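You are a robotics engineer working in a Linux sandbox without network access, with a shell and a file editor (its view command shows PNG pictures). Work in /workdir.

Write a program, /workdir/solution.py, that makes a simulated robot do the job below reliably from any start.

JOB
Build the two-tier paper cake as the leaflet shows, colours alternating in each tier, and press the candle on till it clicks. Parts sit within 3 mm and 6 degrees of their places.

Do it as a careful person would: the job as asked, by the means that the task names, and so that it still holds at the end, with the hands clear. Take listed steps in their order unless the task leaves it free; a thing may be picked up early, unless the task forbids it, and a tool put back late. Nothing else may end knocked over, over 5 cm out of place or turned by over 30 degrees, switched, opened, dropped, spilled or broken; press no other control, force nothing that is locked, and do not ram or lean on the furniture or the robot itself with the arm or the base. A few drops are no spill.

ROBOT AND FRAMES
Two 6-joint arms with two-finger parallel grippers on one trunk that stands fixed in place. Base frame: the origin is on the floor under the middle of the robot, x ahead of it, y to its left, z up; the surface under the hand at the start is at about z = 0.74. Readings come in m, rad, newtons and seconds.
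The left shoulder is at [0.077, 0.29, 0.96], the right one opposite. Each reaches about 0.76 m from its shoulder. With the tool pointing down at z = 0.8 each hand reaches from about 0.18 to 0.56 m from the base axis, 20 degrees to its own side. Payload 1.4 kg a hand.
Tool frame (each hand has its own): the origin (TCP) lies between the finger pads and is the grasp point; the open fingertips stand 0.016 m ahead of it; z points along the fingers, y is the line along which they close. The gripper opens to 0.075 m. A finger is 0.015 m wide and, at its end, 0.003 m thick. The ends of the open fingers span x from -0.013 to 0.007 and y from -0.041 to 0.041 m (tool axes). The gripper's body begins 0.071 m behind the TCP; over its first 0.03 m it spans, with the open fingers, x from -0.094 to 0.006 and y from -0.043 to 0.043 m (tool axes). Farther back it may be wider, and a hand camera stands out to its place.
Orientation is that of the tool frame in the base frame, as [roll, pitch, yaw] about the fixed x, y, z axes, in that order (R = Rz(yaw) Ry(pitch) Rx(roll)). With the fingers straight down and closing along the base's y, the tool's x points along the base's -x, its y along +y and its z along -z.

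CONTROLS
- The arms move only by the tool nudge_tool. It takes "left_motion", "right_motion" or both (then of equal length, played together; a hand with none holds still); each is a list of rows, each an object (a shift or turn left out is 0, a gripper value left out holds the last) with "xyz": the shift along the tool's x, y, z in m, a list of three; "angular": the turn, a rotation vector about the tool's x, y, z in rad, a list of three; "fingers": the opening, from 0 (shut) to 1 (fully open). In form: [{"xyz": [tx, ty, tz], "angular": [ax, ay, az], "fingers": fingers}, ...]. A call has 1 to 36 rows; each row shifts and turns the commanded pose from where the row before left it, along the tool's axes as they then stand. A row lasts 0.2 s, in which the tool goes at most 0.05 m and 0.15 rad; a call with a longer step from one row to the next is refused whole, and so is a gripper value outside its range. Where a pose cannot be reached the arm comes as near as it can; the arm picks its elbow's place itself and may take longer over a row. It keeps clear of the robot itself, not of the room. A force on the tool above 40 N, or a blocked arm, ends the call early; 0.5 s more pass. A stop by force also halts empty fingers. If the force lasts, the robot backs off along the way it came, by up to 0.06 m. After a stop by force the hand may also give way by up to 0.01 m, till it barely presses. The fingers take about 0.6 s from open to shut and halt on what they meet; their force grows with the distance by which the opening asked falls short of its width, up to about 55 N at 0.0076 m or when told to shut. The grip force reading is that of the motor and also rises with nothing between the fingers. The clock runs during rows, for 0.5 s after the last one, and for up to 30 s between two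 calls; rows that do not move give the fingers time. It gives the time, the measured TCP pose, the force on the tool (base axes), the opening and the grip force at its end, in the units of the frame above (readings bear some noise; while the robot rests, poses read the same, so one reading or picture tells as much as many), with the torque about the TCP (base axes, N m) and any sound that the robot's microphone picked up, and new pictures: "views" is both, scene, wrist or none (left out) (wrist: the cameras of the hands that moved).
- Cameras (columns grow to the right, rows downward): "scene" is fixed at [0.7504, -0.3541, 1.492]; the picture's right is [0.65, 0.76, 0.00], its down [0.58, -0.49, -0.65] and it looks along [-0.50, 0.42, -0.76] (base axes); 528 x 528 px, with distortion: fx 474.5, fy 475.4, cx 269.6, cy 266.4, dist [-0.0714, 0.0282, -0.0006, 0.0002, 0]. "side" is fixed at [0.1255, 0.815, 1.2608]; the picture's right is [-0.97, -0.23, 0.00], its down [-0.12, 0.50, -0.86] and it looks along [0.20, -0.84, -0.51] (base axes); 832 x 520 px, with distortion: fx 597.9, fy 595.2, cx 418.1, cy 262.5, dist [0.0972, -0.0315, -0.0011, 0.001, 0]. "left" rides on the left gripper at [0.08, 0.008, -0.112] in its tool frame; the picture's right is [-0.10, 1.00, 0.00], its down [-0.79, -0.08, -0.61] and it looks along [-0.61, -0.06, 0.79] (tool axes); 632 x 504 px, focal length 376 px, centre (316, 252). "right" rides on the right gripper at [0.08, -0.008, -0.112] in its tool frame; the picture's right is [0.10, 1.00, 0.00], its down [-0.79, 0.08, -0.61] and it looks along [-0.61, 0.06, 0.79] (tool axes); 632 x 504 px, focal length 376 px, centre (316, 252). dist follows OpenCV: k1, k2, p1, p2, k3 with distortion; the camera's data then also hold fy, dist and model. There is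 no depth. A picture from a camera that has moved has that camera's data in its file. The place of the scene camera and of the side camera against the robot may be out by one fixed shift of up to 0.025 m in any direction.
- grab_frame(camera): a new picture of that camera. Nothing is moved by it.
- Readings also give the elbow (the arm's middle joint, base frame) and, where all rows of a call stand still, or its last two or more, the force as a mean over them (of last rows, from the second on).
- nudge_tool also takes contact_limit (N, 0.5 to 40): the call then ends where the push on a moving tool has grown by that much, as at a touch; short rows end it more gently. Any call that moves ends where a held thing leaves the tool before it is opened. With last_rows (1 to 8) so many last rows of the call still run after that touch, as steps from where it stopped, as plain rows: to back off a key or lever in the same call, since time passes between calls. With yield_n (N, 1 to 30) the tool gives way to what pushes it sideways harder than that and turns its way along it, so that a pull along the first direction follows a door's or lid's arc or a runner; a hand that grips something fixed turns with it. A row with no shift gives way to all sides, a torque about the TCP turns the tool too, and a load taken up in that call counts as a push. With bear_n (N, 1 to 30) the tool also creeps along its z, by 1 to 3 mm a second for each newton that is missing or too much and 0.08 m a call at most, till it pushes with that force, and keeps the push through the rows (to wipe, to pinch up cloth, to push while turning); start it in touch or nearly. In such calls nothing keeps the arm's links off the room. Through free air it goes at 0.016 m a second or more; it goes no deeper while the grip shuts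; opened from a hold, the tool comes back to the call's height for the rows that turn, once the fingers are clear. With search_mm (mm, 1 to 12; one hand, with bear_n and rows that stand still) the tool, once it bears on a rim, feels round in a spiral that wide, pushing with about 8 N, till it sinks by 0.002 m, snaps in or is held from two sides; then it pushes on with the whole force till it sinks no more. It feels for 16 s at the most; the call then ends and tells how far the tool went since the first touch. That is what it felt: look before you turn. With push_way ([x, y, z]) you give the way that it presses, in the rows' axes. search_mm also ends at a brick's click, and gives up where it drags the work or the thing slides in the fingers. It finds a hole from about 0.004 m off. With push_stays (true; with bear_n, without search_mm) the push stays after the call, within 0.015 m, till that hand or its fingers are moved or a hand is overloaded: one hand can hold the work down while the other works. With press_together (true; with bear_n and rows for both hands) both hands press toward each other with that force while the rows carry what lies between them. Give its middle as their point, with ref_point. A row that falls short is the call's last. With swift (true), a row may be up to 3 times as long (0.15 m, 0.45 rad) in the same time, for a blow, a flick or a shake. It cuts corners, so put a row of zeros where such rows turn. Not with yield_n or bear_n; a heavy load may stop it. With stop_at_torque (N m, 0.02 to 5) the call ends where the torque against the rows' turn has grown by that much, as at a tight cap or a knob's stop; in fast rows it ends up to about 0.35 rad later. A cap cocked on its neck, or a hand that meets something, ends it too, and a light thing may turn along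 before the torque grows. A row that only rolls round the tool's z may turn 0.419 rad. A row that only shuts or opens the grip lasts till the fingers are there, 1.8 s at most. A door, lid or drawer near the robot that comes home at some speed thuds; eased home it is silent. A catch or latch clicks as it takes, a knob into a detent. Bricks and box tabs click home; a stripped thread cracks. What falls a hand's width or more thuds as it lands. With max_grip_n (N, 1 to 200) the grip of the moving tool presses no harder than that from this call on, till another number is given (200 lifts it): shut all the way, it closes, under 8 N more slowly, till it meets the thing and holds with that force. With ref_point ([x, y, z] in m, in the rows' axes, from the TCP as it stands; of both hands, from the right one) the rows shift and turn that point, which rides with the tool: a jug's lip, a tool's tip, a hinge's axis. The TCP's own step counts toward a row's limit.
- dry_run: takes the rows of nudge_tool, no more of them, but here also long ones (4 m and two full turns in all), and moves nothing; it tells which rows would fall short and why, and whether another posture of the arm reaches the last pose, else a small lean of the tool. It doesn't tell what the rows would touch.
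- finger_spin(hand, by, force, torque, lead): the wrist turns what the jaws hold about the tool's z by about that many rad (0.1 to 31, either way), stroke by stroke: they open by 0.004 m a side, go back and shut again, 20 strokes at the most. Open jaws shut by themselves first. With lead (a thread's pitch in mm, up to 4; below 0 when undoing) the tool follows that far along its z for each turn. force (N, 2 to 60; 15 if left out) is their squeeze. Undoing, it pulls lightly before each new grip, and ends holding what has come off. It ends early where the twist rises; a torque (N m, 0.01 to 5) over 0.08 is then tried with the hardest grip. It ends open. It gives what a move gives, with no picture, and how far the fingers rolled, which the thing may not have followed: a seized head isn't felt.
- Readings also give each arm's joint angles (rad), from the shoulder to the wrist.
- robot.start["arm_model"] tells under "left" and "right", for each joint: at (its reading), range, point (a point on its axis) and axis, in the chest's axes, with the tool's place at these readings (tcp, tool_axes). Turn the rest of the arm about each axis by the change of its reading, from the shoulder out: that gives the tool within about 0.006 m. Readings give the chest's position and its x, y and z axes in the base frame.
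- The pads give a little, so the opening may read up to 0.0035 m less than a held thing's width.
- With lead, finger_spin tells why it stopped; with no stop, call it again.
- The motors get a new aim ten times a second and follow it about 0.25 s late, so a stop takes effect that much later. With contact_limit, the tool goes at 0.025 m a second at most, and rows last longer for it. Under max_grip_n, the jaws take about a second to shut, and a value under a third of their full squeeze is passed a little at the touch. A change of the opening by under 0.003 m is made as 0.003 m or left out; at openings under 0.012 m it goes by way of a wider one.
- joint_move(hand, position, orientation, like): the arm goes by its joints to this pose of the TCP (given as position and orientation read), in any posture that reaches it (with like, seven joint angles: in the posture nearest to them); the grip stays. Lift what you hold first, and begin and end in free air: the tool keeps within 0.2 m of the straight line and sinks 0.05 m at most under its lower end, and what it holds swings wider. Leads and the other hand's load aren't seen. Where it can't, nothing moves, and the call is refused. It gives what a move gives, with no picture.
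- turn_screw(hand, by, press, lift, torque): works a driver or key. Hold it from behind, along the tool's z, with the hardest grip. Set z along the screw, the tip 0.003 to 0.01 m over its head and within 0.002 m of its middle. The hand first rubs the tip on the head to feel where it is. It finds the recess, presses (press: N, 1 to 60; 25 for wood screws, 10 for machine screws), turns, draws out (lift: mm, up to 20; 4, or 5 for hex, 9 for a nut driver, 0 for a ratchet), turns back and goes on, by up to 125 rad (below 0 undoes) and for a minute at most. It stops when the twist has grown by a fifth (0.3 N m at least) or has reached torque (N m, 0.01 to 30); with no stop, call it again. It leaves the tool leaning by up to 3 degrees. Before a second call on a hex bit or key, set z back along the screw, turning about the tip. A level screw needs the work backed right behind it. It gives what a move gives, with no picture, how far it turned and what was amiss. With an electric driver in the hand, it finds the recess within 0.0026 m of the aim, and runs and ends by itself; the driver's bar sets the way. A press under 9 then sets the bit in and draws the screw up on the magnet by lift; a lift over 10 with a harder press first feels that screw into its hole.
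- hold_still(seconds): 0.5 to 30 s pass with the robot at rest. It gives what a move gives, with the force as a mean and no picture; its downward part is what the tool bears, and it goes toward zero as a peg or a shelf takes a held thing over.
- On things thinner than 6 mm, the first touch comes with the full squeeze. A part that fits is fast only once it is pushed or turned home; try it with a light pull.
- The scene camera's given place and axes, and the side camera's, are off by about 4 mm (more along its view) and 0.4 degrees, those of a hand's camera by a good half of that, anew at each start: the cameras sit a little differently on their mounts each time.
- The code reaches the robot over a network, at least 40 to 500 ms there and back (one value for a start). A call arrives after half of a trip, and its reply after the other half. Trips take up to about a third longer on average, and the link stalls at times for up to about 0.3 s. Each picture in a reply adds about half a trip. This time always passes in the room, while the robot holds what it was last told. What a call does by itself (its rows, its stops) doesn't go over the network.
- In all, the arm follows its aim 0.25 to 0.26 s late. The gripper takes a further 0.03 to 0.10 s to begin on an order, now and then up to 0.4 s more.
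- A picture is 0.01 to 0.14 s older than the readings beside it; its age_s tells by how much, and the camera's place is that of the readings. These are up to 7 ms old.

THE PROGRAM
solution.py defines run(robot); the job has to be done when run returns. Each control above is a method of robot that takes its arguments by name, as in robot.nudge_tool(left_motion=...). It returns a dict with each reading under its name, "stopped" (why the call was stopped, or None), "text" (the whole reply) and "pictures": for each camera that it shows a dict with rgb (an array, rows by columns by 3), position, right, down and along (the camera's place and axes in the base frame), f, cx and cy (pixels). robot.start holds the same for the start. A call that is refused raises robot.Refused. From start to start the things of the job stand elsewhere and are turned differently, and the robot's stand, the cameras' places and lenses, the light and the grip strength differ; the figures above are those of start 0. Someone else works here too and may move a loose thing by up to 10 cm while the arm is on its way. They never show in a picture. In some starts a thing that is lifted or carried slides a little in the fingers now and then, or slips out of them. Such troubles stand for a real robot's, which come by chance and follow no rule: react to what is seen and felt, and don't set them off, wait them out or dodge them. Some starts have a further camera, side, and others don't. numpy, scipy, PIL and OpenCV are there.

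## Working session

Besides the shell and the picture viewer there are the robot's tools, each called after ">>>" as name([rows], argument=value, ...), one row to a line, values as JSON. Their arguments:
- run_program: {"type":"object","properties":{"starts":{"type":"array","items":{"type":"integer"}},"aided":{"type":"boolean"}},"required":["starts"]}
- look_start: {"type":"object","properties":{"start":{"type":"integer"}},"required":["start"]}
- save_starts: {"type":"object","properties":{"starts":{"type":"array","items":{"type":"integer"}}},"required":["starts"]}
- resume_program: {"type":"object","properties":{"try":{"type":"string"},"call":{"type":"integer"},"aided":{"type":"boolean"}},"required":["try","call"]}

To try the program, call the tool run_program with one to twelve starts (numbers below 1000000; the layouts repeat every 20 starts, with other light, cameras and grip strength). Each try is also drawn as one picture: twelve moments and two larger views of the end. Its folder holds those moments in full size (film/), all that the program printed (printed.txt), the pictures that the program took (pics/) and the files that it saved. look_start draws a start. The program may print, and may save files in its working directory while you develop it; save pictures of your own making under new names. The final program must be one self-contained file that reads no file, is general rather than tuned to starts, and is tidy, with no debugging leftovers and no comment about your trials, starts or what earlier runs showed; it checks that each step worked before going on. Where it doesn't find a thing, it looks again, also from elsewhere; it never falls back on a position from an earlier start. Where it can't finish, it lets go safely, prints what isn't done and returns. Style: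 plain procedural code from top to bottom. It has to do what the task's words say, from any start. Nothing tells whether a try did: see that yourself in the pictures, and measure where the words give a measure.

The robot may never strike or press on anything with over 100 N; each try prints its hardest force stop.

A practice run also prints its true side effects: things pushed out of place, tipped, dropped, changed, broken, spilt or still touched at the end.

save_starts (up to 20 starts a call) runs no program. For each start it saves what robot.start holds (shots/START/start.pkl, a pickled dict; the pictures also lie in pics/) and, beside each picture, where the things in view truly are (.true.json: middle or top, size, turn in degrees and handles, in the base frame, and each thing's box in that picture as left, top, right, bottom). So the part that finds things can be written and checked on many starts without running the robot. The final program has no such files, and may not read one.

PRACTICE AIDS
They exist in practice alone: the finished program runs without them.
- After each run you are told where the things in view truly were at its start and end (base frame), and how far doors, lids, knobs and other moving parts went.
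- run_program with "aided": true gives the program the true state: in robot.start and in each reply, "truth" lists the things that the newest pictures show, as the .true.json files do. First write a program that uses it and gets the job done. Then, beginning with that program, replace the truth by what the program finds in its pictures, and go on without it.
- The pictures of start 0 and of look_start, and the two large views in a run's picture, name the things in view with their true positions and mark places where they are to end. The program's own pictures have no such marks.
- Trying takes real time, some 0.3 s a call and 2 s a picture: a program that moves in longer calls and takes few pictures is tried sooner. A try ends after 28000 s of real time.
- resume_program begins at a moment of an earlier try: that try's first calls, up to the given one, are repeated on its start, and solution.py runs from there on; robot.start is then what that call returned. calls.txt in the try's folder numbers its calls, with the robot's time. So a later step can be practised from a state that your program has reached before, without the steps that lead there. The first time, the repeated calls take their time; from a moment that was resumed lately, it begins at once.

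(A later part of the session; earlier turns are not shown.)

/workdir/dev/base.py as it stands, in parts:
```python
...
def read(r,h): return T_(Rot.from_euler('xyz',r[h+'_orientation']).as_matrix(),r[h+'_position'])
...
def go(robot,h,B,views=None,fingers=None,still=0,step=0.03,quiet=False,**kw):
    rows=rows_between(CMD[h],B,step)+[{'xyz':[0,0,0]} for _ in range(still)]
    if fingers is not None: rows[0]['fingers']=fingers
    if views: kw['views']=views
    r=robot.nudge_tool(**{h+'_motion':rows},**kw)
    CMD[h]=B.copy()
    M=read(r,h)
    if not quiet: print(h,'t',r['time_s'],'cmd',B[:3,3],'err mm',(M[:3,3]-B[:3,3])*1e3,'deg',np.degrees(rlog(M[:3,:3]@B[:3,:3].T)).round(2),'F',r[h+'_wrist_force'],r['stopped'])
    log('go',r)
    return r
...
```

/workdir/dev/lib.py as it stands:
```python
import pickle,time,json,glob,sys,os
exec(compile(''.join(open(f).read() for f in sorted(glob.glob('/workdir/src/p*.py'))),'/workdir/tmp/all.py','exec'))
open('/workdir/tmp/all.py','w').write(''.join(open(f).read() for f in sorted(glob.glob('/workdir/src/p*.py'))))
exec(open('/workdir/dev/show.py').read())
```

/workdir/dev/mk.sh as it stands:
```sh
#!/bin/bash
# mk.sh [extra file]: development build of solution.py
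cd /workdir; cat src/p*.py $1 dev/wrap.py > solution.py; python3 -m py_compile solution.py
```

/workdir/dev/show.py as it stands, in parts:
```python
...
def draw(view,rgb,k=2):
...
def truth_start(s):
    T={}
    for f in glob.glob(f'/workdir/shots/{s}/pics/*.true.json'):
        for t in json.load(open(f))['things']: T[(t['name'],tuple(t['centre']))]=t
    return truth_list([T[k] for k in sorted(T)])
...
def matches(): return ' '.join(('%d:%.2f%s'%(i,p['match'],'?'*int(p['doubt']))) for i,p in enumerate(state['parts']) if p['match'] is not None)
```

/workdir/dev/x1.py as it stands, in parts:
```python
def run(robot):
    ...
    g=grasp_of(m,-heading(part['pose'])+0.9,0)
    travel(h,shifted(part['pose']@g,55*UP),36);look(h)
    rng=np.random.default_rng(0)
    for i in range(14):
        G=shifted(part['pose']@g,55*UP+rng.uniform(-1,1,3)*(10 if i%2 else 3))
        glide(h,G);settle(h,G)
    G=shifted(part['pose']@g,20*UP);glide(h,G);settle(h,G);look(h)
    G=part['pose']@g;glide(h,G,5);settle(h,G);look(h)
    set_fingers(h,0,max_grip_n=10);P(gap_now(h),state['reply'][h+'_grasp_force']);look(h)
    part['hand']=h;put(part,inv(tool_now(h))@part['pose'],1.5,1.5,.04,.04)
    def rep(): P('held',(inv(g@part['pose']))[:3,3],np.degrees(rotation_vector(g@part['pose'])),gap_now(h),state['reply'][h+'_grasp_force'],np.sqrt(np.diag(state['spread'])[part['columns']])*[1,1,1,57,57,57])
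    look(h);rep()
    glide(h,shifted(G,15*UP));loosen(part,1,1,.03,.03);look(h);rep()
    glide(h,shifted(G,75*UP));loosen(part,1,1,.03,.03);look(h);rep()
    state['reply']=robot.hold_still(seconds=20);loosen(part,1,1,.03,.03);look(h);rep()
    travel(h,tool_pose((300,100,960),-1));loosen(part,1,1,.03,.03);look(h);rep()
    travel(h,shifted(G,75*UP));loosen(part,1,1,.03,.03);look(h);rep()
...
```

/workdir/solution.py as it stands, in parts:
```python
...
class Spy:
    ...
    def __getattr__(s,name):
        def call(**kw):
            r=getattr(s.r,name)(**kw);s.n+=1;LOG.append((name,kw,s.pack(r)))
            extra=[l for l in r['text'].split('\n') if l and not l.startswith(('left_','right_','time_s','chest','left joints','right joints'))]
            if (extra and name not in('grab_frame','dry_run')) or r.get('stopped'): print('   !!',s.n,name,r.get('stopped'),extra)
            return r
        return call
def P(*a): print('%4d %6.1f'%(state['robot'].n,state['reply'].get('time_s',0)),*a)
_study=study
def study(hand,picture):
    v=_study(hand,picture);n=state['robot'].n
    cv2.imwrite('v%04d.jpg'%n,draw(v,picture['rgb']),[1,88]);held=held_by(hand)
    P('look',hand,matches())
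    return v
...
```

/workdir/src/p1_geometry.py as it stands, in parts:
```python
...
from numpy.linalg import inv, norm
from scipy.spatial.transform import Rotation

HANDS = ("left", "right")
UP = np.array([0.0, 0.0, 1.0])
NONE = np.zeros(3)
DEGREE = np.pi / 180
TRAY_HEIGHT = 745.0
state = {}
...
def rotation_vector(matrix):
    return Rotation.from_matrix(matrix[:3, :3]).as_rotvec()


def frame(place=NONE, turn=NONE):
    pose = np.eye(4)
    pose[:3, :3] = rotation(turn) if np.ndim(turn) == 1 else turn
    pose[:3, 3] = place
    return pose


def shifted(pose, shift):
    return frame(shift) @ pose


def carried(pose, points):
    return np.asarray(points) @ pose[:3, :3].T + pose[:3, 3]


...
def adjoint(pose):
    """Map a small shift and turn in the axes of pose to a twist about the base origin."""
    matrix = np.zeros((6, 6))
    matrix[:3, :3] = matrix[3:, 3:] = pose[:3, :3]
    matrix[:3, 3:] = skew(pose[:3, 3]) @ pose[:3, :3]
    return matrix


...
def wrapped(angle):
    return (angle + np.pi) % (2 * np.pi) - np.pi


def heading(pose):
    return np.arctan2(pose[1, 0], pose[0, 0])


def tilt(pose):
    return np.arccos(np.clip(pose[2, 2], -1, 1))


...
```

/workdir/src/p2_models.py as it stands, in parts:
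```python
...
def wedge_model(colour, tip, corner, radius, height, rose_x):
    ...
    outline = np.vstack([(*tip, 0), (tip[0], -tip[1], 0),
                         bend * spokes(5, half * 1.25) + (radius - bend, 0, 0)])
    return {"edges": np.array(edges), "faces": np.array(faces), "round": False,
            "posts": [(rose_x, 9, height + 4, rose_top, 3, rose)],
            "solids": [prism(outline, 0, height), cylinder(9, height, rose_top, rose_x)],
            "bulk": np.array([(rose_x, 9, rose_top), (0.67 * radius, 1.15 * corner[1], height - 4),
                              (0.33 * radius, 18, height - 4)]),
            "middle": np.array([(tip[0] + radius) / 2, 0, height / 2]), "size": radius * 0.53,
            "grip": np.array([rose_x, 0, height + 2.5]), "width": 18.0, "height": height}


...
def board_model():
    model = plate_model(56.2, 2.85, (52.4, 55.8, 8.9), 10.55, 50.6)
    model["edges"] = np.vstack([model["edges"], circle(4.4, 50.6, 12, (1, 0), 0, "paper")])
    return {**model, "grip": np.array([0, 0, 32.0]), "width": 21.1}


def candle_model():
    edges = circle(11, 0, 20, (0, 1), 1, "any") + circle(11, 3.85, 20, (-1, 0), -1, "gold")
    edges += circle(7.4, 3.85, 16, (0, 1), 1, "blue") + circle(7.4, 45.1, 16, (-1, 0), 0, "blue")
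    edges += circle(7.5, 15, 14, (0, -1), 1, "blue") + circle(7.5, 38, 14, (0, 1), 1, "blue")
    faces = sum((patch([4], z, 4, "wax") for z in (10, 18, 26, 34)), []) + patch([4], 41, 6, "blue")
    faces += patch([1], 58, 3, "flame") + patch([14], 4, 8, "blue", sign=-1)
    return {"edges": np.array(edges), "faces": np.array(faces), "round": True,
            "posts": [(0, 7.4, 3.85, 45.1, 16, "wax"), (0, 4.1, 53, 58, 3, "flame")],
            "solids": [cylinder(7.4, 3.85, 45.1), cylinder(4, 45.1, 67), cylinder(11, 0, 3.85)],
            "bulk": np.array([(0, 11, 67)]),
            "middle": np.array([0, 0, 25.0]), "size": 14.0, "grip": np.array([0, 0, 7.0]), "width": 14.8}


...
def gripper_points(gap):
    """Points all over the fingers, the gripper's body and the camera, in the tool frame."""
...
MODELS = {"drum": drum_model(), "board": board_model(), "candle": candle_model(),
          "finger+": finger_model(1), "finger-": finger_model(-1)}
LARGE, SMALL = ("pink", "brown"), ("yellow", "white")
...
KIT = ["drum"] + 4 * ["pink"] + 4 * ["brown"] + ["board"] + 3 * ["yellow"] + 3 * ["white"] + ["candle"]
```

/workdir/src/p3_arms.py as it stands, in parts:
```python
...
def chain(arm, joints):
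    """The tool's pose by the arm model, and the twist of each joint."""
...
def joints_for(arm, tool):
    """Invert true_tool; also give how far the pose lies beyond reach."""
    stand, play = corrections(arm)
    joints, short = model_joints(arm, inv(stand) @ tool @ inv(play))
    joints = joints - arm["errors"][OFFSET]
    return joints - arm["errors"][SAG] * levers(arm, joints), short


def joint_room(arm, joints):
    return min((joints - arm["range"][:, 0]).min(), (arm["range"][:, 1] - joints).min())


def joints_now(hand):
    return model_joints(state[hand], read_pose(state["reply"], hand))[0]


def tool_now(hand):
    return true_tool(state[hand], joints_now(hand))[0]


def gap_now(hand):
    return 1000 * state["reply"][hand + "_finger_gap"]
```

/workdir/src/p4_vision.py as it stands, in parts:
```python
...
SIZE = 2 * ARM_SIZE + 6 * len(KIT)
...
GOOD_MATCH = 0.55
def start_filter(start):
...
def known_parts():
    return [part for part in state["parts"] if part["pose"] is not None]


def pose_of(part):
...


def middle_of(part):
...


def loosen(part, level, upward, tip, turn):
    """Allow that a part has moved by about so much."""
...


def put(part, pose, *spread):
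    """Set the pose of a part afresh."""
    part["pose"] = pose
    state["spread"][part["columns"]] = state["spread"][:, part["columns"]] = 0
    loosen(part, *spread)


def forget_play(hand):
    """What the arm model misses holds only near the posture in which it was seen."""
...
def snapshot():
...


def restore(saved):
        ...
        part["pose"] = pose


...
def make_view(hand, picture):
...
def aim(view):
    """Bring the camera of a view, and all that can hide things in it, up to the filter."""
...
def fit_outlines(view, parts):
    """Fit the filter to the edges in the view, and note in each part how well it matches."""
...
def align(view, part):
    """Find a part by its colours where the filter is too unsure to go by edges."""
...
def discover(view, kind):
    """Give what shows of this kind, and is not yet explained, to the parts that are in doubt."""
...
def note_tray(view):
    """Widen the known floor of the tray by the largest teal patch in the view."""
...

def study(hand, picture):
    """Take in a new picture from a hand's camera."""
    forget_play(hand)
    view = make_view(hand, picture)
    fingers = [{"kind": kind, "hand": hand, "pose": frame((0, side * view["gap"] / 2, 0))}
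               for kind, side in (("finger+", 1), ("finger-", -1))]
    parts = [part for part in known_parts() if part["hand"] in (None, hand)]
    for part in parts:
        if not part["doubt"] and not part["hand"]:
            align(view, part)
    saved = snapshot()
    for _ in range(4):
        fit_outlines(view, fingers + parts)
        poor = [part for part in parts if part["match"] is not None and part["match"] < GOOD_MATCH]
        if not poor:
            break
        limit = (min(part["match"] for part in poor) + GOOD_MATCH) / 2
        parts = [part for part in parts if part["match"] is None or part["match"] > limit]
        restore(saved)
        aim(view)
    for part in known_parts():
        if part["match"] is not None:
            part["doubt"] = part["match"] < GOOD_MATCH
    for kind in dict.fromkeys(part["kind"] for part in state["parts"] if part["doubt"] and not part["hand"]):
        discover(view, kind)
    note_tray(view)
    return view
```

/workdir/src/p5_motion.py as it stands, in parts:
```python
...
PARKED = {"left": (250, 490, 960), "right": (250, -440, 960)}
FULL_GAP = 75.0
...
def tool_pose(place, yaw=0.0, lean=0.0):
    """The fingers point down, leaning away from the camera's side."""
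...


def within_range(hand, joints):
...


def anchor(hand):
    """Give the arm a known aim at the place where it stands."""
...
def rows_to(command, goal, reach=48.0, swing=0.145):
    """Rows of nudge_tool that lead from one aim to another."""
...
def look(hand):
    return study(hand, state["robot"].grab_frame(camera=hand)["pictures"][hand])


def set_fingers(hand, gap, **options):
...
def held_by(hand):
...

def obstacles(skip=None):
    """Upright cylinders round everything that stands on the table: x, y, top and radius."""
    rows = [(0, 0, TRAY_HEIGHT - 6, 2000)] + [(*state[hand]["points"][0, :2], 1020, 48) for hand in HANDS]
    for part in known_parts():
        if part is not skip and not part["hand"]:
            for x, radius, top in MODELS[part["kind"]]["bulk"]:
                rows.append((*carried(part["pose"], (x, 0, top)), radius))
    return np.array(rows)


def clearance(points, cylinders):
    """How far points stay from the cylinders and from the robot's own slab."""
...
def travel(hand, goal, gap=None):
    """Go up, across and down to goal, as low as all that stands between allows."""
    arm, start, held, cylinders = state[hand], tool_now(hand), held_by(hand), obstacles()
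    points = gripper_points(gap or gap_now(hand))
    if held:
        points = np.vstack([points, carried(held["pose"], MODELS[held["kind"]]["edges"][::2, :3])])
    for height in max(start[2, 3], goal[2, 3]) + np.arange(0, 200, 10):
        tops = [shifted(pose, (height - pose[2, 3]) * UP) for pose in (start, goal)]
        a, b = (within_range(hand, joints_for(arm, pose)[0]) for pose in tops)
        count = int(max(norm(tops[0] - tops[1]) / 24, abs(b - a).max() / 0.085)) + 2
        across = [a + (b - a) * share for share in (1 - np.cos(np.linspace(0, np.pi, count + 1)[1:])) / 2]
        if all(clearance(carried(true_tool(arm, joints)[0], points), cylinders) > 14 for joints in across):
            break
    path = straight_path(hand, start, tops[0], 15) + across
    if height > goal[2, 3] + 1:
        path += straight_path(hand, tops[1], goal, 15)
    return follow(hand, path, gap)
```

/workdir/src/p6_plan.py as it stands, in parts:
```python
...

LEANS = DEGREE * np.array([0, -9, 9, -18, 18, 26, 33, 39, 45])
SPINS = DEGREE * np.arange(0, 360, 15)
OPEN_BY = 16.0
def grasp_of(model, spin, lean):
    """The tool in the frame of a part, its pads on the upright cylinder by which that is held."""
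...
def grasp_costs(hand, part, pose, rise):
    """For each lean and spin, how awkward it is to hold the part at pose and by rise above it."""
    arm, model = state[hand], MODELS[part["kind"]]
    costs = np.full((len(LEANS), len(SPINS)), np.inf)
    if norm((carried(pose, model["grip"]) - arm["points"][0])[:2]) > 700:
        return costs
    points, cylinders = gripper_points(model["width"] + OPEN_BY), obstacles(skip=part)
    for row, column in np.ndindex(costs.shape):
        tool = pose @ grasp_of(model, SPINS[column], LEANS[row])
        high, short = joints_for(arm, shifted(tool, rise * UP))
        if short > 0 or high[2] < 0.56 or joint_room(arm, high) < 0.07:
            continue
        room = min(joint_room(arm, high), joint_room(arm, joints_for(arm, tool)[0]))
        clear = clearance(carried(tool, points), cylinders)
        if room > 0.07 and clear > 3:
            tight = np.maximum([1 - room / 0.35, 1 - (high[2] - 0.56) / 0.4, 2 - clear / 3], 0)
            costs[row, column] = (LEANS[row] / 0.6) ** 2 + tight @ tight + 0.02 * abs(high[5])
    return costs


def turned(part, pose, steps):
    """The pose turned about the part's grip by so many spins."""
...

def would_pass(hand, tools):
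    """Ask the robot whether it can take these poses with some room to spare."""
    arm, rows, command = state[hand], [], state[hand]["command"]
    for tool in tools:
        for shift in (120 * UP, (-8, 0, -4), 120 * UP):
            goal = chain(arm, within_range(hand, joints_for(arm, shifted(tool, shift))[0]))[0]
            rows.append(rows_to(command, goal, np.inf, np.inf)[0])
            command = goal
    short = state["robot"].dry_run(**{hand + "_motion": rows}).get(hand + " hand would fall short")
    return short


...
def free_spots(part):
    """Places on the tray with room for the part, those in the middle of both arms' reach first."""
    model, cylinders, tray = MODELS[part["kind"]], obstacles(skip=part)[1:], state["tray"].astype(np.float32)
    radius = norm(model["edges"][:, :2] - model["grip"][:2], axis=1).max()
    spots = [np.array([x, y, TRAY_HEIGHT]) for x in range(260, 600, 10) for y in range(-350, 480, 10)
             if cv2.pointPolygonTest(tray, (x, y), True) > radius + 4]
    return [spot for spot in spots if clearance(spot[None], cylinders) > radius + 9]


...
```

```bash
cd /workdir; python3 - <<'E'
import re
p='src/p4_vision.py';s=open(p).read()
s=s.replace('''def put(part, pose, *spread):''','''def loosen_together(parts, level, turn):
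    """Allow that parts have slid and turned as one, about the first of them."""
    twists = adjoint(frame(parts[0]["pose"][:3, 3]))[:, [0, 1, 5]] * (level, level, turn)
    link = np.zeros((SIZE, 3))
    for part in parts:
        link[part["columns"]] = inv(adjoint(part["pose"] @ frame(MODELS[part["kind"]]["middle"]))) @ twists
    state["spread"] += link @ link.T


def put(part, pose, *spread):''')
a=s.index('def study(hand, picture):')
s=s[:a]+'''def refit(view, part, bar, spreads):
    """Let a part go free by each of the spreads, and keep the fit that matches best if it beats bar."""
    saved = snapshot()
    best = (bar, saved, part["match"])
    for spread in spreads:
        loosen(part, *spread)
        if not part["hand"]:
            align(view, part)
        for _ in range(2):
            fit_outlines(view, [part])
        if (part["match"] or 0) > best[0]:
            best = (part["match"] + 0.03, snapshot(), part["match"])
        restore(saved)
        aim(view)
    restore(best[1])
    part["match"] = best[2]
    aim(view)


def study(hand, picture):
    """Take in a new picture from a hand's camera."""
    forget_play(hand)
    view = make_view(hand, picture)
    fingers = [{"kind": kind, "hand": hand, "pose": frame((0, side * view["gap"] / 2, 0))}
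               for kind, side in (("finger+", 1), ("finger-", -1))]
    for part in state["parts"]:
        part["match"] = None
    parts = [part for part in known_parts() if not part["hand"]]
    for part in parts:
        if not part["doubt"]:
            align(view, part)
    saved = snapshot()
    for _ in range(4):
        fit_outlines(view, fingers + parts)
        poor = [part for part in parts if part["match"] is not None and part["match"] < GOOD_MATCH]
        if not poor:
            break
        limit = (min(part["match"] for part in poor) + GOOD_MATCH) / 2
        parts = [part for part in parts if part["match"] is None or part["match"] > limit]
        restore(saved)
        aim(view)
    for part in known_parts():
        if part["hand"] == hand:
            refit(view, part, 0, [(0.1, 0.1, 0.002, 0.003), (2, 2, 0.04, 0.05), (4, 6, 0.15, 0.2)])
        elif part["match"] is not None and part["match"] < GOOD_MATCH and not part["doubt"]:
            refit(view, part, max(part["match"] + 0.08, GOOD_MATCH), [(2.5, 2, 0.04, 0.06), (10, 2, 0.02, 0.2)])
        if part["match"] is not None:
            part["doubt"] = part["match"] < GOOD_MATCH - (0.1 if part["hand"] or part["seat"] is not None else 0)
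    for kind in dict.fromkeys(part["kind"] for part in state["parts"] if part["doubt"] and not part["hand"]):
        discover(view, kind)
    note_tray(view)
    return view


'''
open(p,'w').write(s)

p='src/p6_plan.py';s=open(p).read()
a=s.index('def would_pass');
s=s[:a]+'''def would_pass(way):
    """Ask the robot whether its arm stays clear of its body at both ends of a carry."""
    hand, grasp = way["hand"], grasp_of(MODELS[way["part"]["kind"]], way["spin"], way["lean"])
    arm, rows, command = state[hand], [], state[hand]["command"]
    for pose in (way["source"], turned(way["part"], way["goal"], way["steps"])):
        for shift in (60 * UP, (-6, 0, -4), 60 * UP):
            goal = chain(arm, within_range(hand, joints_for(arm, shifted(pose @ grasp, shift))[0]))[0]
            rows += rows_to(command, goal, 300, 0.8)
            command = goal
    return "meet" not in state["robot"].dry_run(**{hand + "_motion": rows})["text"]


def carries(hand, part, costs_there, goal, costs_here, onward):
    """The ways to take a part to goal in one grasp; onward adds a cost for each turn in which it may arrive."""
    ways = []
    for steps in np.flatnonzero(np.isfinite(onward)):
        costs = costs_there + np.roll(costs_here, -steps, 1) + onward[steps]
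        for row, column in np.argwhere(np.isfinite(costs)):
            ways.append({"cost": costs[row, column], "hand": hand, "part": part, "source": part["pose"], "goal": goal,
                         "steps": steps, "spin": SPINS[column], "lean": LEANS[row], "seat": None})
    return sorted(ways, key=lambda way: way["cost"])[:40]


def free_spots(part):
    """Places on the tray with room for the part, whichever way it is turned about its middle."""
    model, cylinders, tray = MODELS[part["kind"]], obstacles(skip=part)[1:], state["tray"].astype(np.float32)
    radius = norm(model["edges"][:, :2] - model["middle"][:2], axis=1).max()
    spots = [np.array([x, y, TRAY_HEIGHT]) for x in range(260, 660, 10) for y in range(-350, 480, 10)
             if cv2.pointPolygonTest(tray, (x, y), True) > radius + 2]
    return [spot for spot in spots if clearance(spot[None], cylinders) > radius + 4]


def relays(first, second, part, costs_there, costs_here):
    """The ways for the first hand to set a part down so that the second can take it to its goal."""
    model, spots = MODELS[part["kind"]], free_spots(part)
    if not (spots and np.isfinite(costs_there).any() and np.isfinite(costs_here).any()):
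        return []
    shoulders = np.array([state[hand]["points"][0] for hand in (first, second)])
    spot = min(spots, key=lambda place: abs(norm((place - shoulders)[:, :2], axis=1) - 370).max())
    ways = []
    for steps in range(0, len(SPINS), 24 if model["round"] else 3):
        rest = frame(spot, (heading(part["pose"]) + SPINS[steps]) * UP) @ frame(-model["middle"] * (1, 1, 0))
        up = grasp_costs(second, part, rest, 50)
        onward = min((up + np.roll(costs_here, turn, 1)).min() for turn in np.flatnonzero(turns_of(model) == 0))
        if onward < np.inf:
            down = up if first == second else grasp_costs(first, part, rest, 50)
            ways += carries(first, part, costs_there, rest, down, turns_of(model) + onward + 2)
    return ways


def turns_of(model):
    """The cost of arriving turned by each spin: only round parts may."""
    return np.where(model["round"] | (SPINS == 0), 0.0, np.inf)


def plan(parts, seats):
    """The next carry of one of these like parts: to a seat or, if no grasp allows that, to a free spot."""
    kind = parts[0]["kind"]
    model, goals = MODELS[kind], [seat_pose(kind, seat) for seat in seats]
    there = [{hand: grasp_costs(hand, part, part["pose"], 50) for hand in HANDS} for part in parts]
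    here = [{hand: grasp_costs(hand, parts[0], goal @ frame((model["aside"] / 2, 0, 0)), model["rise"])
             for hand in HANDS} for goal in goals]
    direct = [[[{**way, "seat": seat} for hand in HANDS
                for way in carries(hand, part, costs[hand], goal, here[j][hand], turns_of(model))]
               for j, (seat, goal) in enumerate(zip(seats, goals))] for part, costs in zip(parts, there)]
    table = np.array([[min([way["cost"] for way in ways] + [12]) for ways in row] for row in direct])
    pairs = sorted(zip(*linear_sum_assignment(table)), key=lambda pair: table[pair])
    for i, j in pairs:
        ways = direct[i][j]
        if table[i, j] > 3.5:
            ways = ways + [way for first in HANDS for second in HANDS
                           for way in relays(first, second, parts[i], there[i][first], here[j][second])]
        for way in sorted(ways, key=lambda way: way["cost"] + 0.3 * (way["hand"] != state["working"]))[:30]:
            use(way["hand"])
            if would_pass(way):
                return way
    return None


'''
s=s.replace('''LEANS = DEGREE''','''LEANS = DEGREE''')
s=s.replace('''points, cylinders = gripper_points(model["width"] + OPEN_BY), obstacles(skip=part)''','''points, cylinders = gripper_points(model["width"] + OPEN_BY), obstacles(hand, part)
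    cylinders = cylinders[norm(cylinders[:, :2] - pose[:2, 3], axis=1) - cylinders[:, 3] < 260]''')
s=s.replace("obstacles(skip=part)[1:]","obstacles(None, part)[1:]")
open(p,'w').write(s)

p='src/p5_motion.py';s=open(p).read()
s=s.replace('''def obstacles(skip=None):
    """Upright cylinders round everything that stands on the table: x, y, top and radius."""
    rows = [(0, 0, TRAY_HEIGHT - 6, 2000)] + [(*state[hand]["points"][0, :2], 1020, 48) for hand in HANDS]
''','''def obstacles(hand, skip=None):
    """Upright cylinders round all that is in the way of a hand: x, y, top and radius."""
    rows = [(0, 0, TRAY_HEIGHT - 6, 2000)] + [(*state[side]["points"][0, :2], 1020, 48) for side in HANDS]
    rows += [(*PARKED[side][:2], 1020, 90) for side in HANDS if hand not in (side, None)]
''')
s=s.replace("held_by(hand), obstacles()","held_by(hand), obstacles(hand)")
s=s.rstrip('\n')+'''


def park(hand):
    travel(hand, tool_pose(PARKED[hand]))


def use(hand):
    """Take the other hand out of the way."""
    if state["working"] not in (hand, None):
        park(state["working"])
    state["working"] = hand


'''
open(p,'w').write(s)

p='src/p1_geometry.py';s=open(p).read()
s=s.replace("from scipy.spatial","from scipy.optimize import linear_sum_assignment\nfrom scipy.spatial")
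open(p,'w').write(s)

p='src/p2_models.py';s=open(p).read()
s=s.replace('''"grip": np.array([rose_x, 0, height + 2.5]), "width": 18.0, "height": height}''','''"grip": np.array([rose_x, 0, height + 2.5]), "width": 18.0, "height": height,
            "aside": 2 + radius / 10, "rise": 60.0}''')
s=s.replace('''"grip": np.array([0, 0, 32.0]), "width": 21.1}''','''"grip": np.array([0, 0, 32.0]), "width": 21.1, "aside": 0.0, "rise": 78.0}''')
s=s.replace('''"grip": np.array([0, 0, 7.0]), "width": 14.8}''','''"grip": np.array([0, 0, 7.0]), "width": 14.8,
            "aside": 0.0, "rise": 30.0}''')
open(p,'w').write(s)
E
cat > src/p7_job.py <<'E'
# ---------------------------------------------------------------- the cake

SEATS = {"pink": (0, 90, 180, 270), "brown": (45, 135, 225, 315), "board": (0,),
         "yellow": (30, 150, 270), "white": (90, 210, 330), "candle": (0,)}
DOWEL_TOP = 117.5


def only(kind):
    return state["parts"][KIT.index(kind)]


def seated(kinds=SEATS):
    return [part for part in state["parts"] if part["kind"] in kinds and part["seat"] is not None]


def base_of(kind):
    return only("drum" if kind in LARGE + ("board",) else "board")


def phase_of(tier, seat=None):
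    """How a tier is turned, going by the wedges beside a seat or else by all of its wedges."""
    mates = [part for part in seated(tier) if part["seat"] != seat]
    beside = [part for part in mates if seat is not None and abs(wrapped((part["seat"] - seat) * DEGREE)) < 1.1]
    if not mates:
        return state["phase"] if tier == LARGE else phase_of(LARGE)
    spans = [carried(part["pose"], 1.2 * MODELS[part["kind"]]["middle"]) - base_of(tier[0])["pose"][:3, 3]
             for part in beside or mates]
    angles = [np.arctan2(span[1], span[0]) - part["seat"] * DEGREE for span, part in zip(spans, beside or mates)]
    return np.angle(np.exp(1j * np.array(angles)).sum())


def seat_pose(kind, seat, whole_tier=False):
    """Where a part belongs."""
    base = base_of(kind)
    model = MODELS[base["kind"]]
    if MODELS[kind]["round"]:
        height = carried(base["pose"], model["hub"] * UP)[2]
        return frame(np.r_[carried(only("drum")["pose"], DOWEL_TOP * UP)[:2], height])
    tier, outward = (LARGE, 0.9) if kind in LARGE else (SMALL, -0.2)
    angle = phase_of(tier, None if whole_tier else seat) + seat * DEGREE
    return frame(carried(base["pose"], model["floor"] * UP), angle * UP) @ frame((outward, 0, 0))


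def offset_of(part, goal):
    """How far a part's middle lies from where goal has it, in the axes of goal, and how far it is turned."""
    model, pose = MODELS[part["kind"]], inv(goal) @ pose_of(part)
    turn = tilt(pose) if model["round"] else norm(rotation_vector(pose))
    return carried(pose, model["middle"]) - model["middle"], turn


def shake_cake(level):
    """Allow that a touch has shifted the drum with all that is on it."""
    loosen_together([only("drum")] + seated(), level, level / 100)


# ---------------------------------------------------------------- finding

SURVEY = [(330, 270), (470, 270), (330, -150), (470, -150), (600, -120), (600, 270), (430, 70), (260, 70), (600, 70),
          (260, 400), (430, 450), (260, -330), (430, -350)]


def look_at(place, distance=350.0):
    """Look down on a place of the table with the nearer hand."""
    hand = "left" if place[1] > -20 else "right"
    arm, target = state[hand], np.r_[place[:2], TRAY_HEIGHT]
    out = target - arm["points"][0]
    for lean in np.arange(-0.1, 0.8, 0.1):
        tool = tool_pose(NONE, 0.6 * np.arctan2(out[1], out[0]), lean)
        tool = shifted(tool, target - carried(tool, arm["mount"][:3, 3] + distance * np.array([-0.34, 0, 0.94])))
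        tool[0, 3] = max(tool[0, 3], 250)
        joints, short = joints_for(arm, tool)
        if joints[2] > 0.56 and joint_room(arm, joints) > 0.06:
            use(hand)
            travel(hand, tool, FULL_GAP)
            return look(hand)
    return None


def search(parts):
    """Look from one place after another until all of these parts are found."""
    places = [middle_of(part) for part in parts if part["doubt"] and part["pose"] is not None] + SURVEY
    for distance in (350, 260):
        for place in places:
            if not any(part["doubt"] for part in parts):
                return True
            look_at(place, distance)
    return not any(part["doubt"] for part in parts)


# ---------------------------------------------------------------- handling

def holds(hand):
    part = held_by(hand)
    return part is not None and gap_now(hand) > 0.6 * MODELS[part["kind"]]["width"]


def let_go(hand, level=1.0):
    """Open the fingers, rise, and see where the part stands."""
    part = held_by(hand)
    pose = pose_of(part)
    set_fingers(hand, MODELS[part["kind"]]["width"] + 14)
    part["hand"] = None
    put(part, pose, level, 2, 0.04, 0.03)
    glide(hand, shifted(tool_now(hand), 50 * UP), 10)
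    look(hand)


def pick_up(way):
    """Take a part by its grip and lift it."""
    hand, part = way["hand"], way["part"]
    model = MODELS[part["kind"]]
    grasp = grasp_of(model, way["spin"], way["lean"])
    travel(hand, shifted(part["pose"] @ grasp, 50 * UP), model["width"] + OPEN_BY)
    loosen(part, 1.5, 0.5, 0.01, 0.03)
    for height in (model["bulk"][0, 2] - model["grip"][2] + 6, 0, None):
        look(hand)
        shift, turn = offset_of(part, way["source"])
        if part["doubt"] or part["match"] is None or norm(shift) > 12 or turn > 0.25:
            glide(hand, shifted(tool_now(hand), 50 * UP), 10)
            return False
        if height is not None:
            glide(hand, shifted(part["pose"] @ grasp, min(height, 25) * UP), 6)
    settle(hand, part["pose"] @ grasp, NONE, 1.2, 1.3)
    pose = inv(tool_now(hand)) @ part["pose"]
    set_fingers(hand, 0, max_grip_n=10)
    part["hand"], part["seat"] = hand, None
    put(part, shifted(pose, (0, -carried(pose, model["grip"] + 6 * UP)[1], 0)), 0.7, 0.5, 0.012, 0.015)
    if abs(gap_now(hand) - model["width"]) > 3.5:
        let_go(hand, 3)
        return False
    glide(hand, shifted(tool_now(hand), 20 * UP), 6)
    return holds(hand)


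def tool_for(part, pose):
    """The tool's pose that gives the held part this pose, and the point of the tool at the part's foot."""
    return pose @ inv(part["pose"]), carried(part["pose"], MODELS[part["kind"]]["middle"] * (1, 1, 0))


def bring(hand, pose, step=8.0, free=True):
    glide(hand, tool_for(held_by(hand), pose)[0], step, free=free)


def hold_at(hand, pose, level, upward):
    return settle(hand, *tool_for(held_by(hand), pose), level, upward)


def set_down(way):
    """Stand the held part on the tray."""
    hand, part = way["hand"], way["part"]
    rest = turned(part, way["goal"], way["steps"])
    travel(hand, tool_for(part, shifted(rest, 60 * UP))[0])
    look(hand)
    bring(hand, shifted(rest, 10 * UP))
    look(hand)
    bring(hand, shifted(rest, -UP), 3, False)
    let_go(hand)


def seat_wedge(way):
    """Lower a wedge beside its seat, slide it in toward the hub over the rim, and set it down."""
    hand, part, kind = way["hand"], way["part"], way["part"]["kind"]
    model, base = MODELS[kind], MODELS[base_of(kind)["kind"]]
    over_rim = base["rim"] - base["floor"] + 3.5

    def goal(outward, upward):
        return seat_pose(kind, way["seat"]) @ frame((outward, 0, upward))

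    travel(hand, tool_for(part, goal(model["aside"], model["rise"]))[0])
    shake_cake(1.0)
    look(hand)
    bring(hand, goal(model["aside"], model["height"] + 6))
    look(hand)
    hold_at(hand, goal(model["aside"], model["height"] + 6), 1.5, 3)
    bring(hand, goal(model["aside"] - 2, over_rim + 8), 6)
    for inward in (0.3, 1.3, 2.3):
        bring(hand, goal(-inward, over_rim), 2.5, False)
        shake_cake(0.5)
        look(hand)
        hold_at(hand, goal(-inward, over_rim), 0.8, 2)
        bring(hand, goal(-inward, -1.5), 3, False)
        shake_cake(0.5)
        look(hand)
        if offset_of(part, goal(0, 0))[0][2] < 2.8:
            break
    for mate in seated(LARGE if kind in LARGE else SMALL):
        loosen(mate, 0.6, 0.1, 0.002, 0.01)
    part["seat"] = way["seat"]
    let_go(hand)


def hover_over_dowel(way, above):
    """Hold the part upright with its hole just over the dowel."""
    hand, part = way["hand"], way["part"]

    def goal(height):
        tip = carried(only("drum")["pose"], DOWEL_TOP * UP)
        return frame(tip + height * UP, (heading(way["goal"]) + SPINS[way["steps"]]) * UP)

    travel(hand, tool_for(part, goal(14))[0])
    shake_cake(0.5)
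    look(hand)
    bring(hand, goal(above))
    for _ in range(4):
        hold_at(hand, goal(above), 0.4, 1.5)
        look(hand)
        miss = (inv(goal(above)) @ pose_of(part))[:3, 3]
        if norm(miss[:2]) < 0.5:
            break
    return goal


def seat_board(way):
    hand, part = way["hand"], way["part"]
    goal = hover_over_dowel(way, 4)
    bring(hand, goal(-8), 2, False)
    look(hand)
    if offset_of(part, goal(0))[0][2] > -3:
        raise RuntimeError("board")
    bring(hand, goal(MODELS["drum"]["hub"] - DOWEL_TOP - 1), 4, False)
    shake_cake(1.0)
    look(hand)
    part["seat"] = 0
    let_go(hand)


def seat_candle(way):
    hand, part = way["hand"], way["part"]
    goal = hover_over_dowel(way, 4)
    bring(hand, goal(-8), 2, False)
    look(hand)
    raise RuntimeError("candle")


def misfits():
    """The parts on the cake that do not sit as they should."""
    offsets = [(part, *offset_of(part, seat_pose(part["kind"], part["seat"], True))) for part in seated()]
    return [part for part, shift, turn in offsets if norm(shift) > 2.6 or turn > 4.5 * DEGREE]


def run(robot):
    state.update(robot=robot, working=None)
    start_filter(robot.start)
    for hand in HANDS:
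        study(hand, robot.start["pictures"][hand])
    for hand in HANDS:
        anchor(hand)
    for hand in HANDS:
        park(hand)
    search(state["parts"])
    turns = [np.exp(4j * heading(part["pose"])) for part in known_parts() if part["kind"] in LARGE]
    state["phase"] = np.angle(np.median(np.real(turns)) + 1j * np.median(np.imag(turns))) / 4
    for kind in SEATS:
        for _ in range(4 * len(SEATS[kind])):
            seats = [seat for seat in SEATS[kind] if seat not in [part["seat"] for part in seated([kind])]]
            if not seats:
                break
            parts = [part for part in state["parts"] if part["kind"] == kind and part["seat"] is None]
            if not search(parts + [base_of(kind)]):
                raise RuntimeError("not found")
            way = plan(parts, seats)
            if pick_up(way):
                if way["seat"] is None:
                    set_down(way)
                else:
                    {"board": seat_board, "candle": seat_candle}.get(kind, seat_wedge)(way)
            elif held_by(way["hand"]):
                raise RuntimeError("slipped")
            misfits()
    park(state["working"])
E
cat > dev/wrap.py <<'E'


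# ---- development wrapper
import pickle,time,json,glob,sys,os,traceback
exec(open('/workdir/dev/show.py').read())
np.set_printoptions(precision=2,suppress=True,linewidth=200)
LOG=[];TRACE=open('trace.txt','w')
def P(*a,loud=False):
    t='%4d %6.1f '%(state['robot'].n,state['reply'].get('time_s',0))+' '.join(map(str,a));print(t,file=TRACE,flush=True)
    if loud: print(t[:160])
class Spy:
    def __init__(s,robot): s.r=robot;s.start=robot.start;s.Refused=robot.Refused;s.n=0;s.states={};LOG.append(('start',{},s.pack(robot.start)))
    def pack(s,r): return {**r,'pictures':{k:{**p,'rgb':cv2.imencode('.png',p['rgb'])[1]} for k,p in (r.get('pictures') or {}).items()}}
    def __getattr__(s,name):
        def call(**kw):
            r=getattr(s.r,name)(**kw);s.n+=1;LOG.append((name,kw,s.pack(r)))
            extra=[l for l in r['text'].split('\n') if l and not l.startswith(('left_','right_','time_s','chest','left joints','right joints'))]
            if name=='dry_run':
                if 'short' in r['text']: P('dry',r['text'][-150:].replace('\n',' '))
            elif (extra and name!='grab_frame') or r.get('stopped'): P('!!',name,r.get('stopped'),extra)
            return r
        return call
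def plain(): return pickle.dumps({k:v for k,v in state.items() if k!='robot'})
_study=study
def study(hand,picture):
    n=state['robot'].n;state['robot'].states[n]=plain()
    v=_study(hand,picture)
    cv2.imwrite('v%04d.jpg'%n,draw(v,picture['rgb']),[1,85]);held=held_by(hand)
    P('look',hand,matches(),'' if not held else 'held %s %s'%(held['pose'][:3,3].round(1),np.degrees(rotation_vector(held['pose'])).round(1)))
    return v
def miss_of(hand,goal,point=NONE):
    t=tool_now(hand);return np.r_[carried(t,point)-carried(goal,point),np.degrees(rotation_vector(t@inv(goal)))].round(1)
def idx(part): return [q is part for q in state['parts']].index(True)
_glide=glide
def glide(hand,goal,*a,**k):
    ok=_glide(hand,goal,*a,**k);P('glide z%.0f'%goal[2,3],miss_of(hand,goal),'F',state['reply'][hand+'_wrist_force'],'gap %.1f'%gap_now(hand));return ok
_travel=travel
def travel(hand,goal,*a,**k):
    ok=_travel(hand,goal,*a,**k);P('travel',hand,goal[:3,3].round(0),miss_of(hand,goal),'q',joints_now(hand));return ok
_settle=settle
def settle(hand,goal,point=NONE,*a,**k):
    n=state['robot'].n;ok=_settle(hand,goal,point,*a,**k);P('settle',ok,state['robot'].n-n,miss_of(hand,goal,point));return ok
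_plan=plan
def plan(*a):
    state['robot'].states['plan%d'%state['robot'].n]=plain()
    t=time.process_time();w=_plan(*a)
    P('PLAN',None if not w else '%s %s#%d seat %s lean %.0f spin %.0f cost %.2f'%(w['hand'],w['part']['kind'],idx(w['part']),w['seat'],w['lean']/DEGREE,w['spin']/DEGREE,w['cost']),'cpu %.1f'%(time.process_time()-t));return w
_pick_up=pick_up
def pick_up(way):
    ok=_pick_up(way);P('PICK',ok,'gap %.1f'%gap_now(way['hand']),state['reply'][way['hand']+'_grasp_force']);return ok
_misfits=misfits
def misfits():
    o=[(idx(p),*offset_of(p,seat_pose(p['kind'],p['seat'],True))) for p in seated()];m=_misfits()
    P('SEATED',' '.join('%d:%.1f/%.1f'%(i,norm(s),t/DEGREE) for i,s,t in o),'misfits',[idx(p) for p in m]);return m
_run=run
def run(robot):
    spy=Spy(robot);t=time.process_time()
    try: _run(spy)
    except Exception: P(traceback.format_exc());print(traceback.format_exc()[-300:])
    print('calls',spy.n,'cpu %.0f'%(time.process_time()-t));spy.states['end']=plain()
    pickle.dump(LOG,open('log.pkl','wb'));pickle.dump(spy.states,open('states.pkl','wb'))
E
cat > dev/t_plan.py <<'E'
exec(open('/workdir/dev/lib.py').read())
def would_pass(w): return True
def use(h): state['working']=h
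for s in map(int,sys.argv[1:]):
    d=pickle.load(open(f'/workdir/shots/{s}/start.pkl','rb'));start_filter(d);B=truth_start(s);t=time.time();state['working']=None
    for k,T,_ in B: p=next(p for p in state['parts'] if p['kind']==k and p['pose'] is None);p['pose']=T
    D=state['parts'][0]['pose'][:3,3];state['parts'][16]['pose']=frame(D+(55,-180,0))
    if len(known_parts())<17: print(s,'missing');continue
    state['phase']=wrapped(4*heading(state['parts'][1]['pose']))/4
    xs=[middle_of(p) for p in known_parts() if p['kind'] in LARGE];x0=np.min(xs,0)[0]-52
    state['tray']=np.array([[x0,D[1]-390],[x0+305,D[1]-390],[x0+305,D[1]+390],[x0,D[1]+390]],float);out=[]
    for k in SEATS:
        for tr in range(9):
            seats=[x for x in SEATS[k] if x not in [p['seat'] for p in seated([k])]]
            if not seats: break
            parts=[p for p in known_parts() if p['kind']==k and p['seat'] is None];w=plan(parts,seats)
            if not w: out.append(k[:2]+':NONE');parts[0]['pose']=seat_pose(k,seats[0]);parts[0]['seat']=seats[0];continue
            out.append('%s:%s%d/%.1f%s'%(k[:2],w['hand'][0],round(w['lean']/DEGREE),w['cost'],'>' if w['seat'] is None else ''))
            w['part']['pose']=turned(w['part'],w['goal'],w['steps']);w['part']['seat']=w['seat']
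    print(s,D[:2],'%.0fs'%(time.time()-t),' '.join(out),flush=True)
E
export OMP_NUM_THREADS=1; (python3 dev/t_plan.py 10 13 0 2 & python3 dev/t_plan.py 19 4 14 8; wait)
```

```text
10 [385.  97.] 20s pi:l0/0.0 pi:l0/0.0 pi:l0/0.0 pi:l0/0.0 br:l0/0.0 br:l0/0.0 br:l0/0.0 br:l0/0.1 bo:r-18/0.8 ye:l0/0.0 ye:l0/0.1 ye:r-9/0.3 wh:l0/0.3 wh:r0/0.3 wh:l18/0.7 ca:l18/0.7
19 [512.  69.] 23s pi:l0/0.1 pi:l0/0.1 pi:l26/1.2 pi:l33/1.9 br:l0/0.1 br:l26/1.2 br:l26/1.2 br:l33/1.8 bo:r33/2.3 ye:l26/1.1 ye:r33/1.9 ye:r33/1.9 wh:l33/2.2 wh:r39/2.7 wh:r0/2.6> wh:l18/0.6 ca:r33/2.0
13 [550. 110.] 21s pi:l0/0.1 pi:l18/0.6 pi:l26/1.2 pi:l33/2.1 br:l0/0.1 br:l26/1.2 br:l26/1.4 br:l33/2.1 bo:r45/3.8 ye:l18/0.9 ye:l26/1.6 ye:r39/2.9 wh:l33/2.2 wh:r0/2.8> wh:l18/0.6 wh:r45/6.2> wh:l18/0.7 ca:r45/3.6
4 [338.  89.] 18s pi:l0/0.0 pi:l0/0.0 pi:l0/0.0 pi:l0/0.0 br:l0/0.0 br:l0/0.0 br:l0/0.0 br:l0/0.0 bo:r-9/0.3 ye:l0/0.0 ye:l0/0.0 ye:r0/0.1 wh:r-9/0.3 wh:r0/0.1 wh:r18/0.8 ca:r0/0.2
0 [270.  71.] 22s pi:l0/0.0 pi:l0/0.0 pi:l0/0.0 pi:l0/0.0 br:l0/0.0 br:l0/0.0 br:l0/0.0 br:l-9/0.2 bo:r0/0.1 ye:r-9/0.3 ye:r0/0.1 ye:l9/0.2 wh:r0/0.0 wh:r0/0.1 wh:r9/0.2 ca:r0/0.0
14 [505.  76.] 24s pi:l0/0.0 pi:l0/0.1 pi:l-18/0.9 pi:l26/1.5 br:l9/0.2 br:l-9/0.3 br:l18/0.9 br:l26/1.6 bo:r33/2.2 ye:l18/0.6 ye:l26/1.2 ye:r33/2.2 wh:l26/1.5 wh:l39/2.8 wh:r0/2.4> wh:l-9/0.3 ca:r33/1.9
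2 [493.  75.] 14s pi:l0/0.0 pi:l0/0.1 pi:l-9/0.7 pi:l26/1.2 br:l0/0.0 br:l0/0.1 br:l18/0.9 br:l26/1.3 bo:r33/1.9 ye:l9/0.5 ye:l26/1.2 ye:r33/2.0 wh:l26/1.2 wh:r-18/1.2 wh:r33/2.2 ca:r33/1.8
8 [310. 136.] 21s pi:l0/0.0 pi:l0/0.0 pi:l0/0.0 pi:l0/0.0 br:l0/0.0 br:l0/0.0 br:l0/0.0 br:l0/0.0 bo:r18/0.6 ye:l0/0.0 ye:l0/0.0 ye:r-9/0.3 wh:l0/0.0 wh:l0/0.0 wh:l-9/0.4 ca:l0/0.0
```

```bash
cd /workdir; dev/mk.sh
```

```text
(no output)
```

>>> run_program(starts=[10,4], aided=true)

```text
start 10: the program ran to its end; ended at 982 s after 484 calls; force stops 0; side effects: cake candle is still touched; picture: runs/009_start10/film.png
truly, at the start (base frame, m): gold cake drum middle [0.385, 0.097, 0.804], turned -90.0 degrees; large pink cake wedge middle [0.265, 0.265, 0.772], turned 0.0 degrees; large brown cake wedge middle [0.269, 0.345, 0.772], turned 180.0 degrees; large pink cake wedge middle [0.364, 0.345, 0.772], turned 0.0 degrees; large brown cake wedge middle [0.266, 0.425, 0.772], turned 0.0 degrees; large pink cake wedge middle [0.367, 0.425, 0.772], turned 180.0 degrees; large brown cake wedge middle [0.367, 0.265, 0.772], turned 180.0 degrees; large pink cake wedge middle [0.461, 0.264, 0.772], turned 0.0 degrees; large brown cake wedge middle [0.465, 0.344, 0.772], turned 180.0 degrees; small tier board middle [0.432, -0.203, 0.778], turned -90.0 degrees; small yellow cake wedge middle [0.261, -0.075, 0.768], turned 9.0 degrees; small white cake wedge middle [0.261, -0.155, 0.768], turned -7.0 degrees; small yellow cake wedge middle [0.331, -0.075, 0.768], turned -11.0 degrees; small white cake wedge middle [0.261, -0.235, 0.768], turned 6.0 degrees; small yellow cake wedge middle [0.331, -0.236, 0.768], turned 12.0 degrees; small white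 cake wedge middle [0.331, -0.155, 0.768], turned -4.0 degrees
truly, at the end (base frame, m): gold cake drum middle [0.385, 0.097, 0.804], turned -90.0 degrees; large pink cake wedge middle [0.386, 0.146, 0.784], turned 88.0 degrees; large brown cake wedge middle [0.421, 0.131, 0.784], turned 44.0 degrees; large pink cake wedge middle [0.384, 0.047, 0.784], turned -92.0 degrees; large brown cake wedge middle [0.42, 0.061, 0.784], turned -46.0 degrees; large pink cake wedge middle [0.334, 0.1, 0.784], turned 178.0 degrees; large brown cake wedge middle [0.347, 0.064, 0.784], turned -137.0 degrees; large pink cake wedge middle [0.435, 0.096, 0.784], turned 0.0 degrees; large brown cake wedge middle [0.351, 0.133, 0.784], turned 133.0 degrees; small tier board middle [0.384, 0.097, 0.823], turned 117.0 degrees; small yellow cake wedge middle [0.411, 0.115, 0.824], turned 30.0 degrees; small white cake wedge middle [0.38, 0.129, 0.824], turned 95.0 degrees; small yellow cake wedge middle [0.355, 0.111, 0.824], turned 155.0 degrees; small white cake wedge middle [0.358, 0.08, 0.824], turned -146.0 degrees; small yellow cake wedge middle [0.385, 0.065, 0.824], turned -88.0 degrees; small white cake wedge middle [0.413, 0.083, 0.824], turned -28.0 degrees
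^^^^^
  File "solution.py", line 1347, in run
    {"board": seat_board, "candle": seat_candle}.get(kind, seat_wedge)(way)
    ~~~~~~~~~~~~~~~~~~~~~~~~~~~~~~~~~~~~~~~~~~~~~~~~~~~~~~~~~~~~~~~~~~^^^^^
  File "solution.py", line 1313, in seat_candle
    raise RuntimeError("candle")
RuntimeError: candle

calls 484 cpu 75

start 4: the program ran to its end; ended at 1042 s after 587 calls; force stops 0; side effects: cake candle is still touched; picture: runs/009_start4/film.png
truly, at the start (base frame, m): gold cake drum middle [0.338, 0.089, 0.804], turned -94.0 degrees; large pink cake wedge middle [0.23, 0.264, 0.772], turned -4.0 degrees; large brown cake wedge middle [0.238, 0.344, 0.772], turned 176.0 degrees; large pink cake wedge middle [0.333, 0.338, 0.772], turned -4.0 degrees; large brown cake wedge middle [0.24, 0.424, 0.772], turned -4.0 degrees; large pink cake wedge middle [0.341, 0.418, 0.772], turned 176.0 degrees; large brown cake wedge middle [0.331, 0.258, 0.772], turned 176.0 degrees; large pink cake wedge middle [0.425, 0.252, 0.772], turned -4.0 degrees; large brown cake wedge middle [0.434, 0.331, 0.772], turned 176.0 degrees; small tier board middle [0.387, -0.228, 0.778], turned -74.0 degrees; small yellow cake wedge middle [0.205, -0.075, 0.768], turned 5.0 degrees; small white cake wedge middle [0.199, -0.154, 0.768], turned -11.0 degrees; small yellow cake wedge middle [0.275, -0.079, 0.768], turned -15.0 degrees; small white cake wedge middle [0.194, -0.235, 0.768], turned 2.0 degrees; small yellow cake wedge middle [0.264, -0.239, 0.768], turned 8.0 degrees; small white cake wedge middle [0.269, -0.159, 0.768], turned -8.0 degrees
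truly, at the end (base frame, m): gold cake drum middle [0.338, 0.089, 0.804], turned -94.0 degrees; large pink cake wedge middle [0.341, 0.139, 0.784], turned 87.0 degrees; large brown cake wedge middle [0.375, 0.123, 0.784], turned 42.0 degrees; large pink cake wedge middle [0.333, 0.039, 0.784], turned -94.0 degrees; large brown cake wedge middle [0.369, 0.051, 0.784], turned -49.0 degrees; large pink cake wedge middle [0.313, 0.419, 0.772], turned 179.0 degrees; large brown cake wedge middle [0.288, 0.088, 0.784], turned -179.0 degrees; large pink cake wedge middle [0.388, 0.086, 0.784], turned -3.0 degrees; large brown cake wedge middle [0.305, 0.126, 0.784], turned 132.0 degrees; small tier board middle [0.338, 0.09, 0.823], turned 77.0 degrees; small yellow cake wedge middle [0.317, 0.113, 0.824], turned 131.0 degrees; small white cake wedge middle [0.199, -0.154, 0.768], turned -11.0 degrees; small yellow cake wedge middle [0.37, 0.095, 0.824], turned 13.0 degrees; small white cake wedge middle [0.194, -0.235, 0.768], turned 2.0 degrees; small yellow cake wedge middle [0.327, 0.061, 0.824], turned -109.0 degrees; small white cake wedge middle [0.358, 0.066, 0.824], turned -50.0 degrees
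^^^^^
  File "solution.py", line 1347, in run
    {"board": seat_board, "candle": seat_candle}.get(kind, seat_wedge)(way)
    ~~~~~~~~~~~~~~~~~~~~~~~~~~~~~~~~~~~~~~~~~~~~~~~~~~~~~~~~~~~~~~~~~~^^^^^
  File "solution.py", line 1313, in seat_candle
    raise RuntimeError("candle")
RuntimeError: candle

calls 587 cpu 126
```

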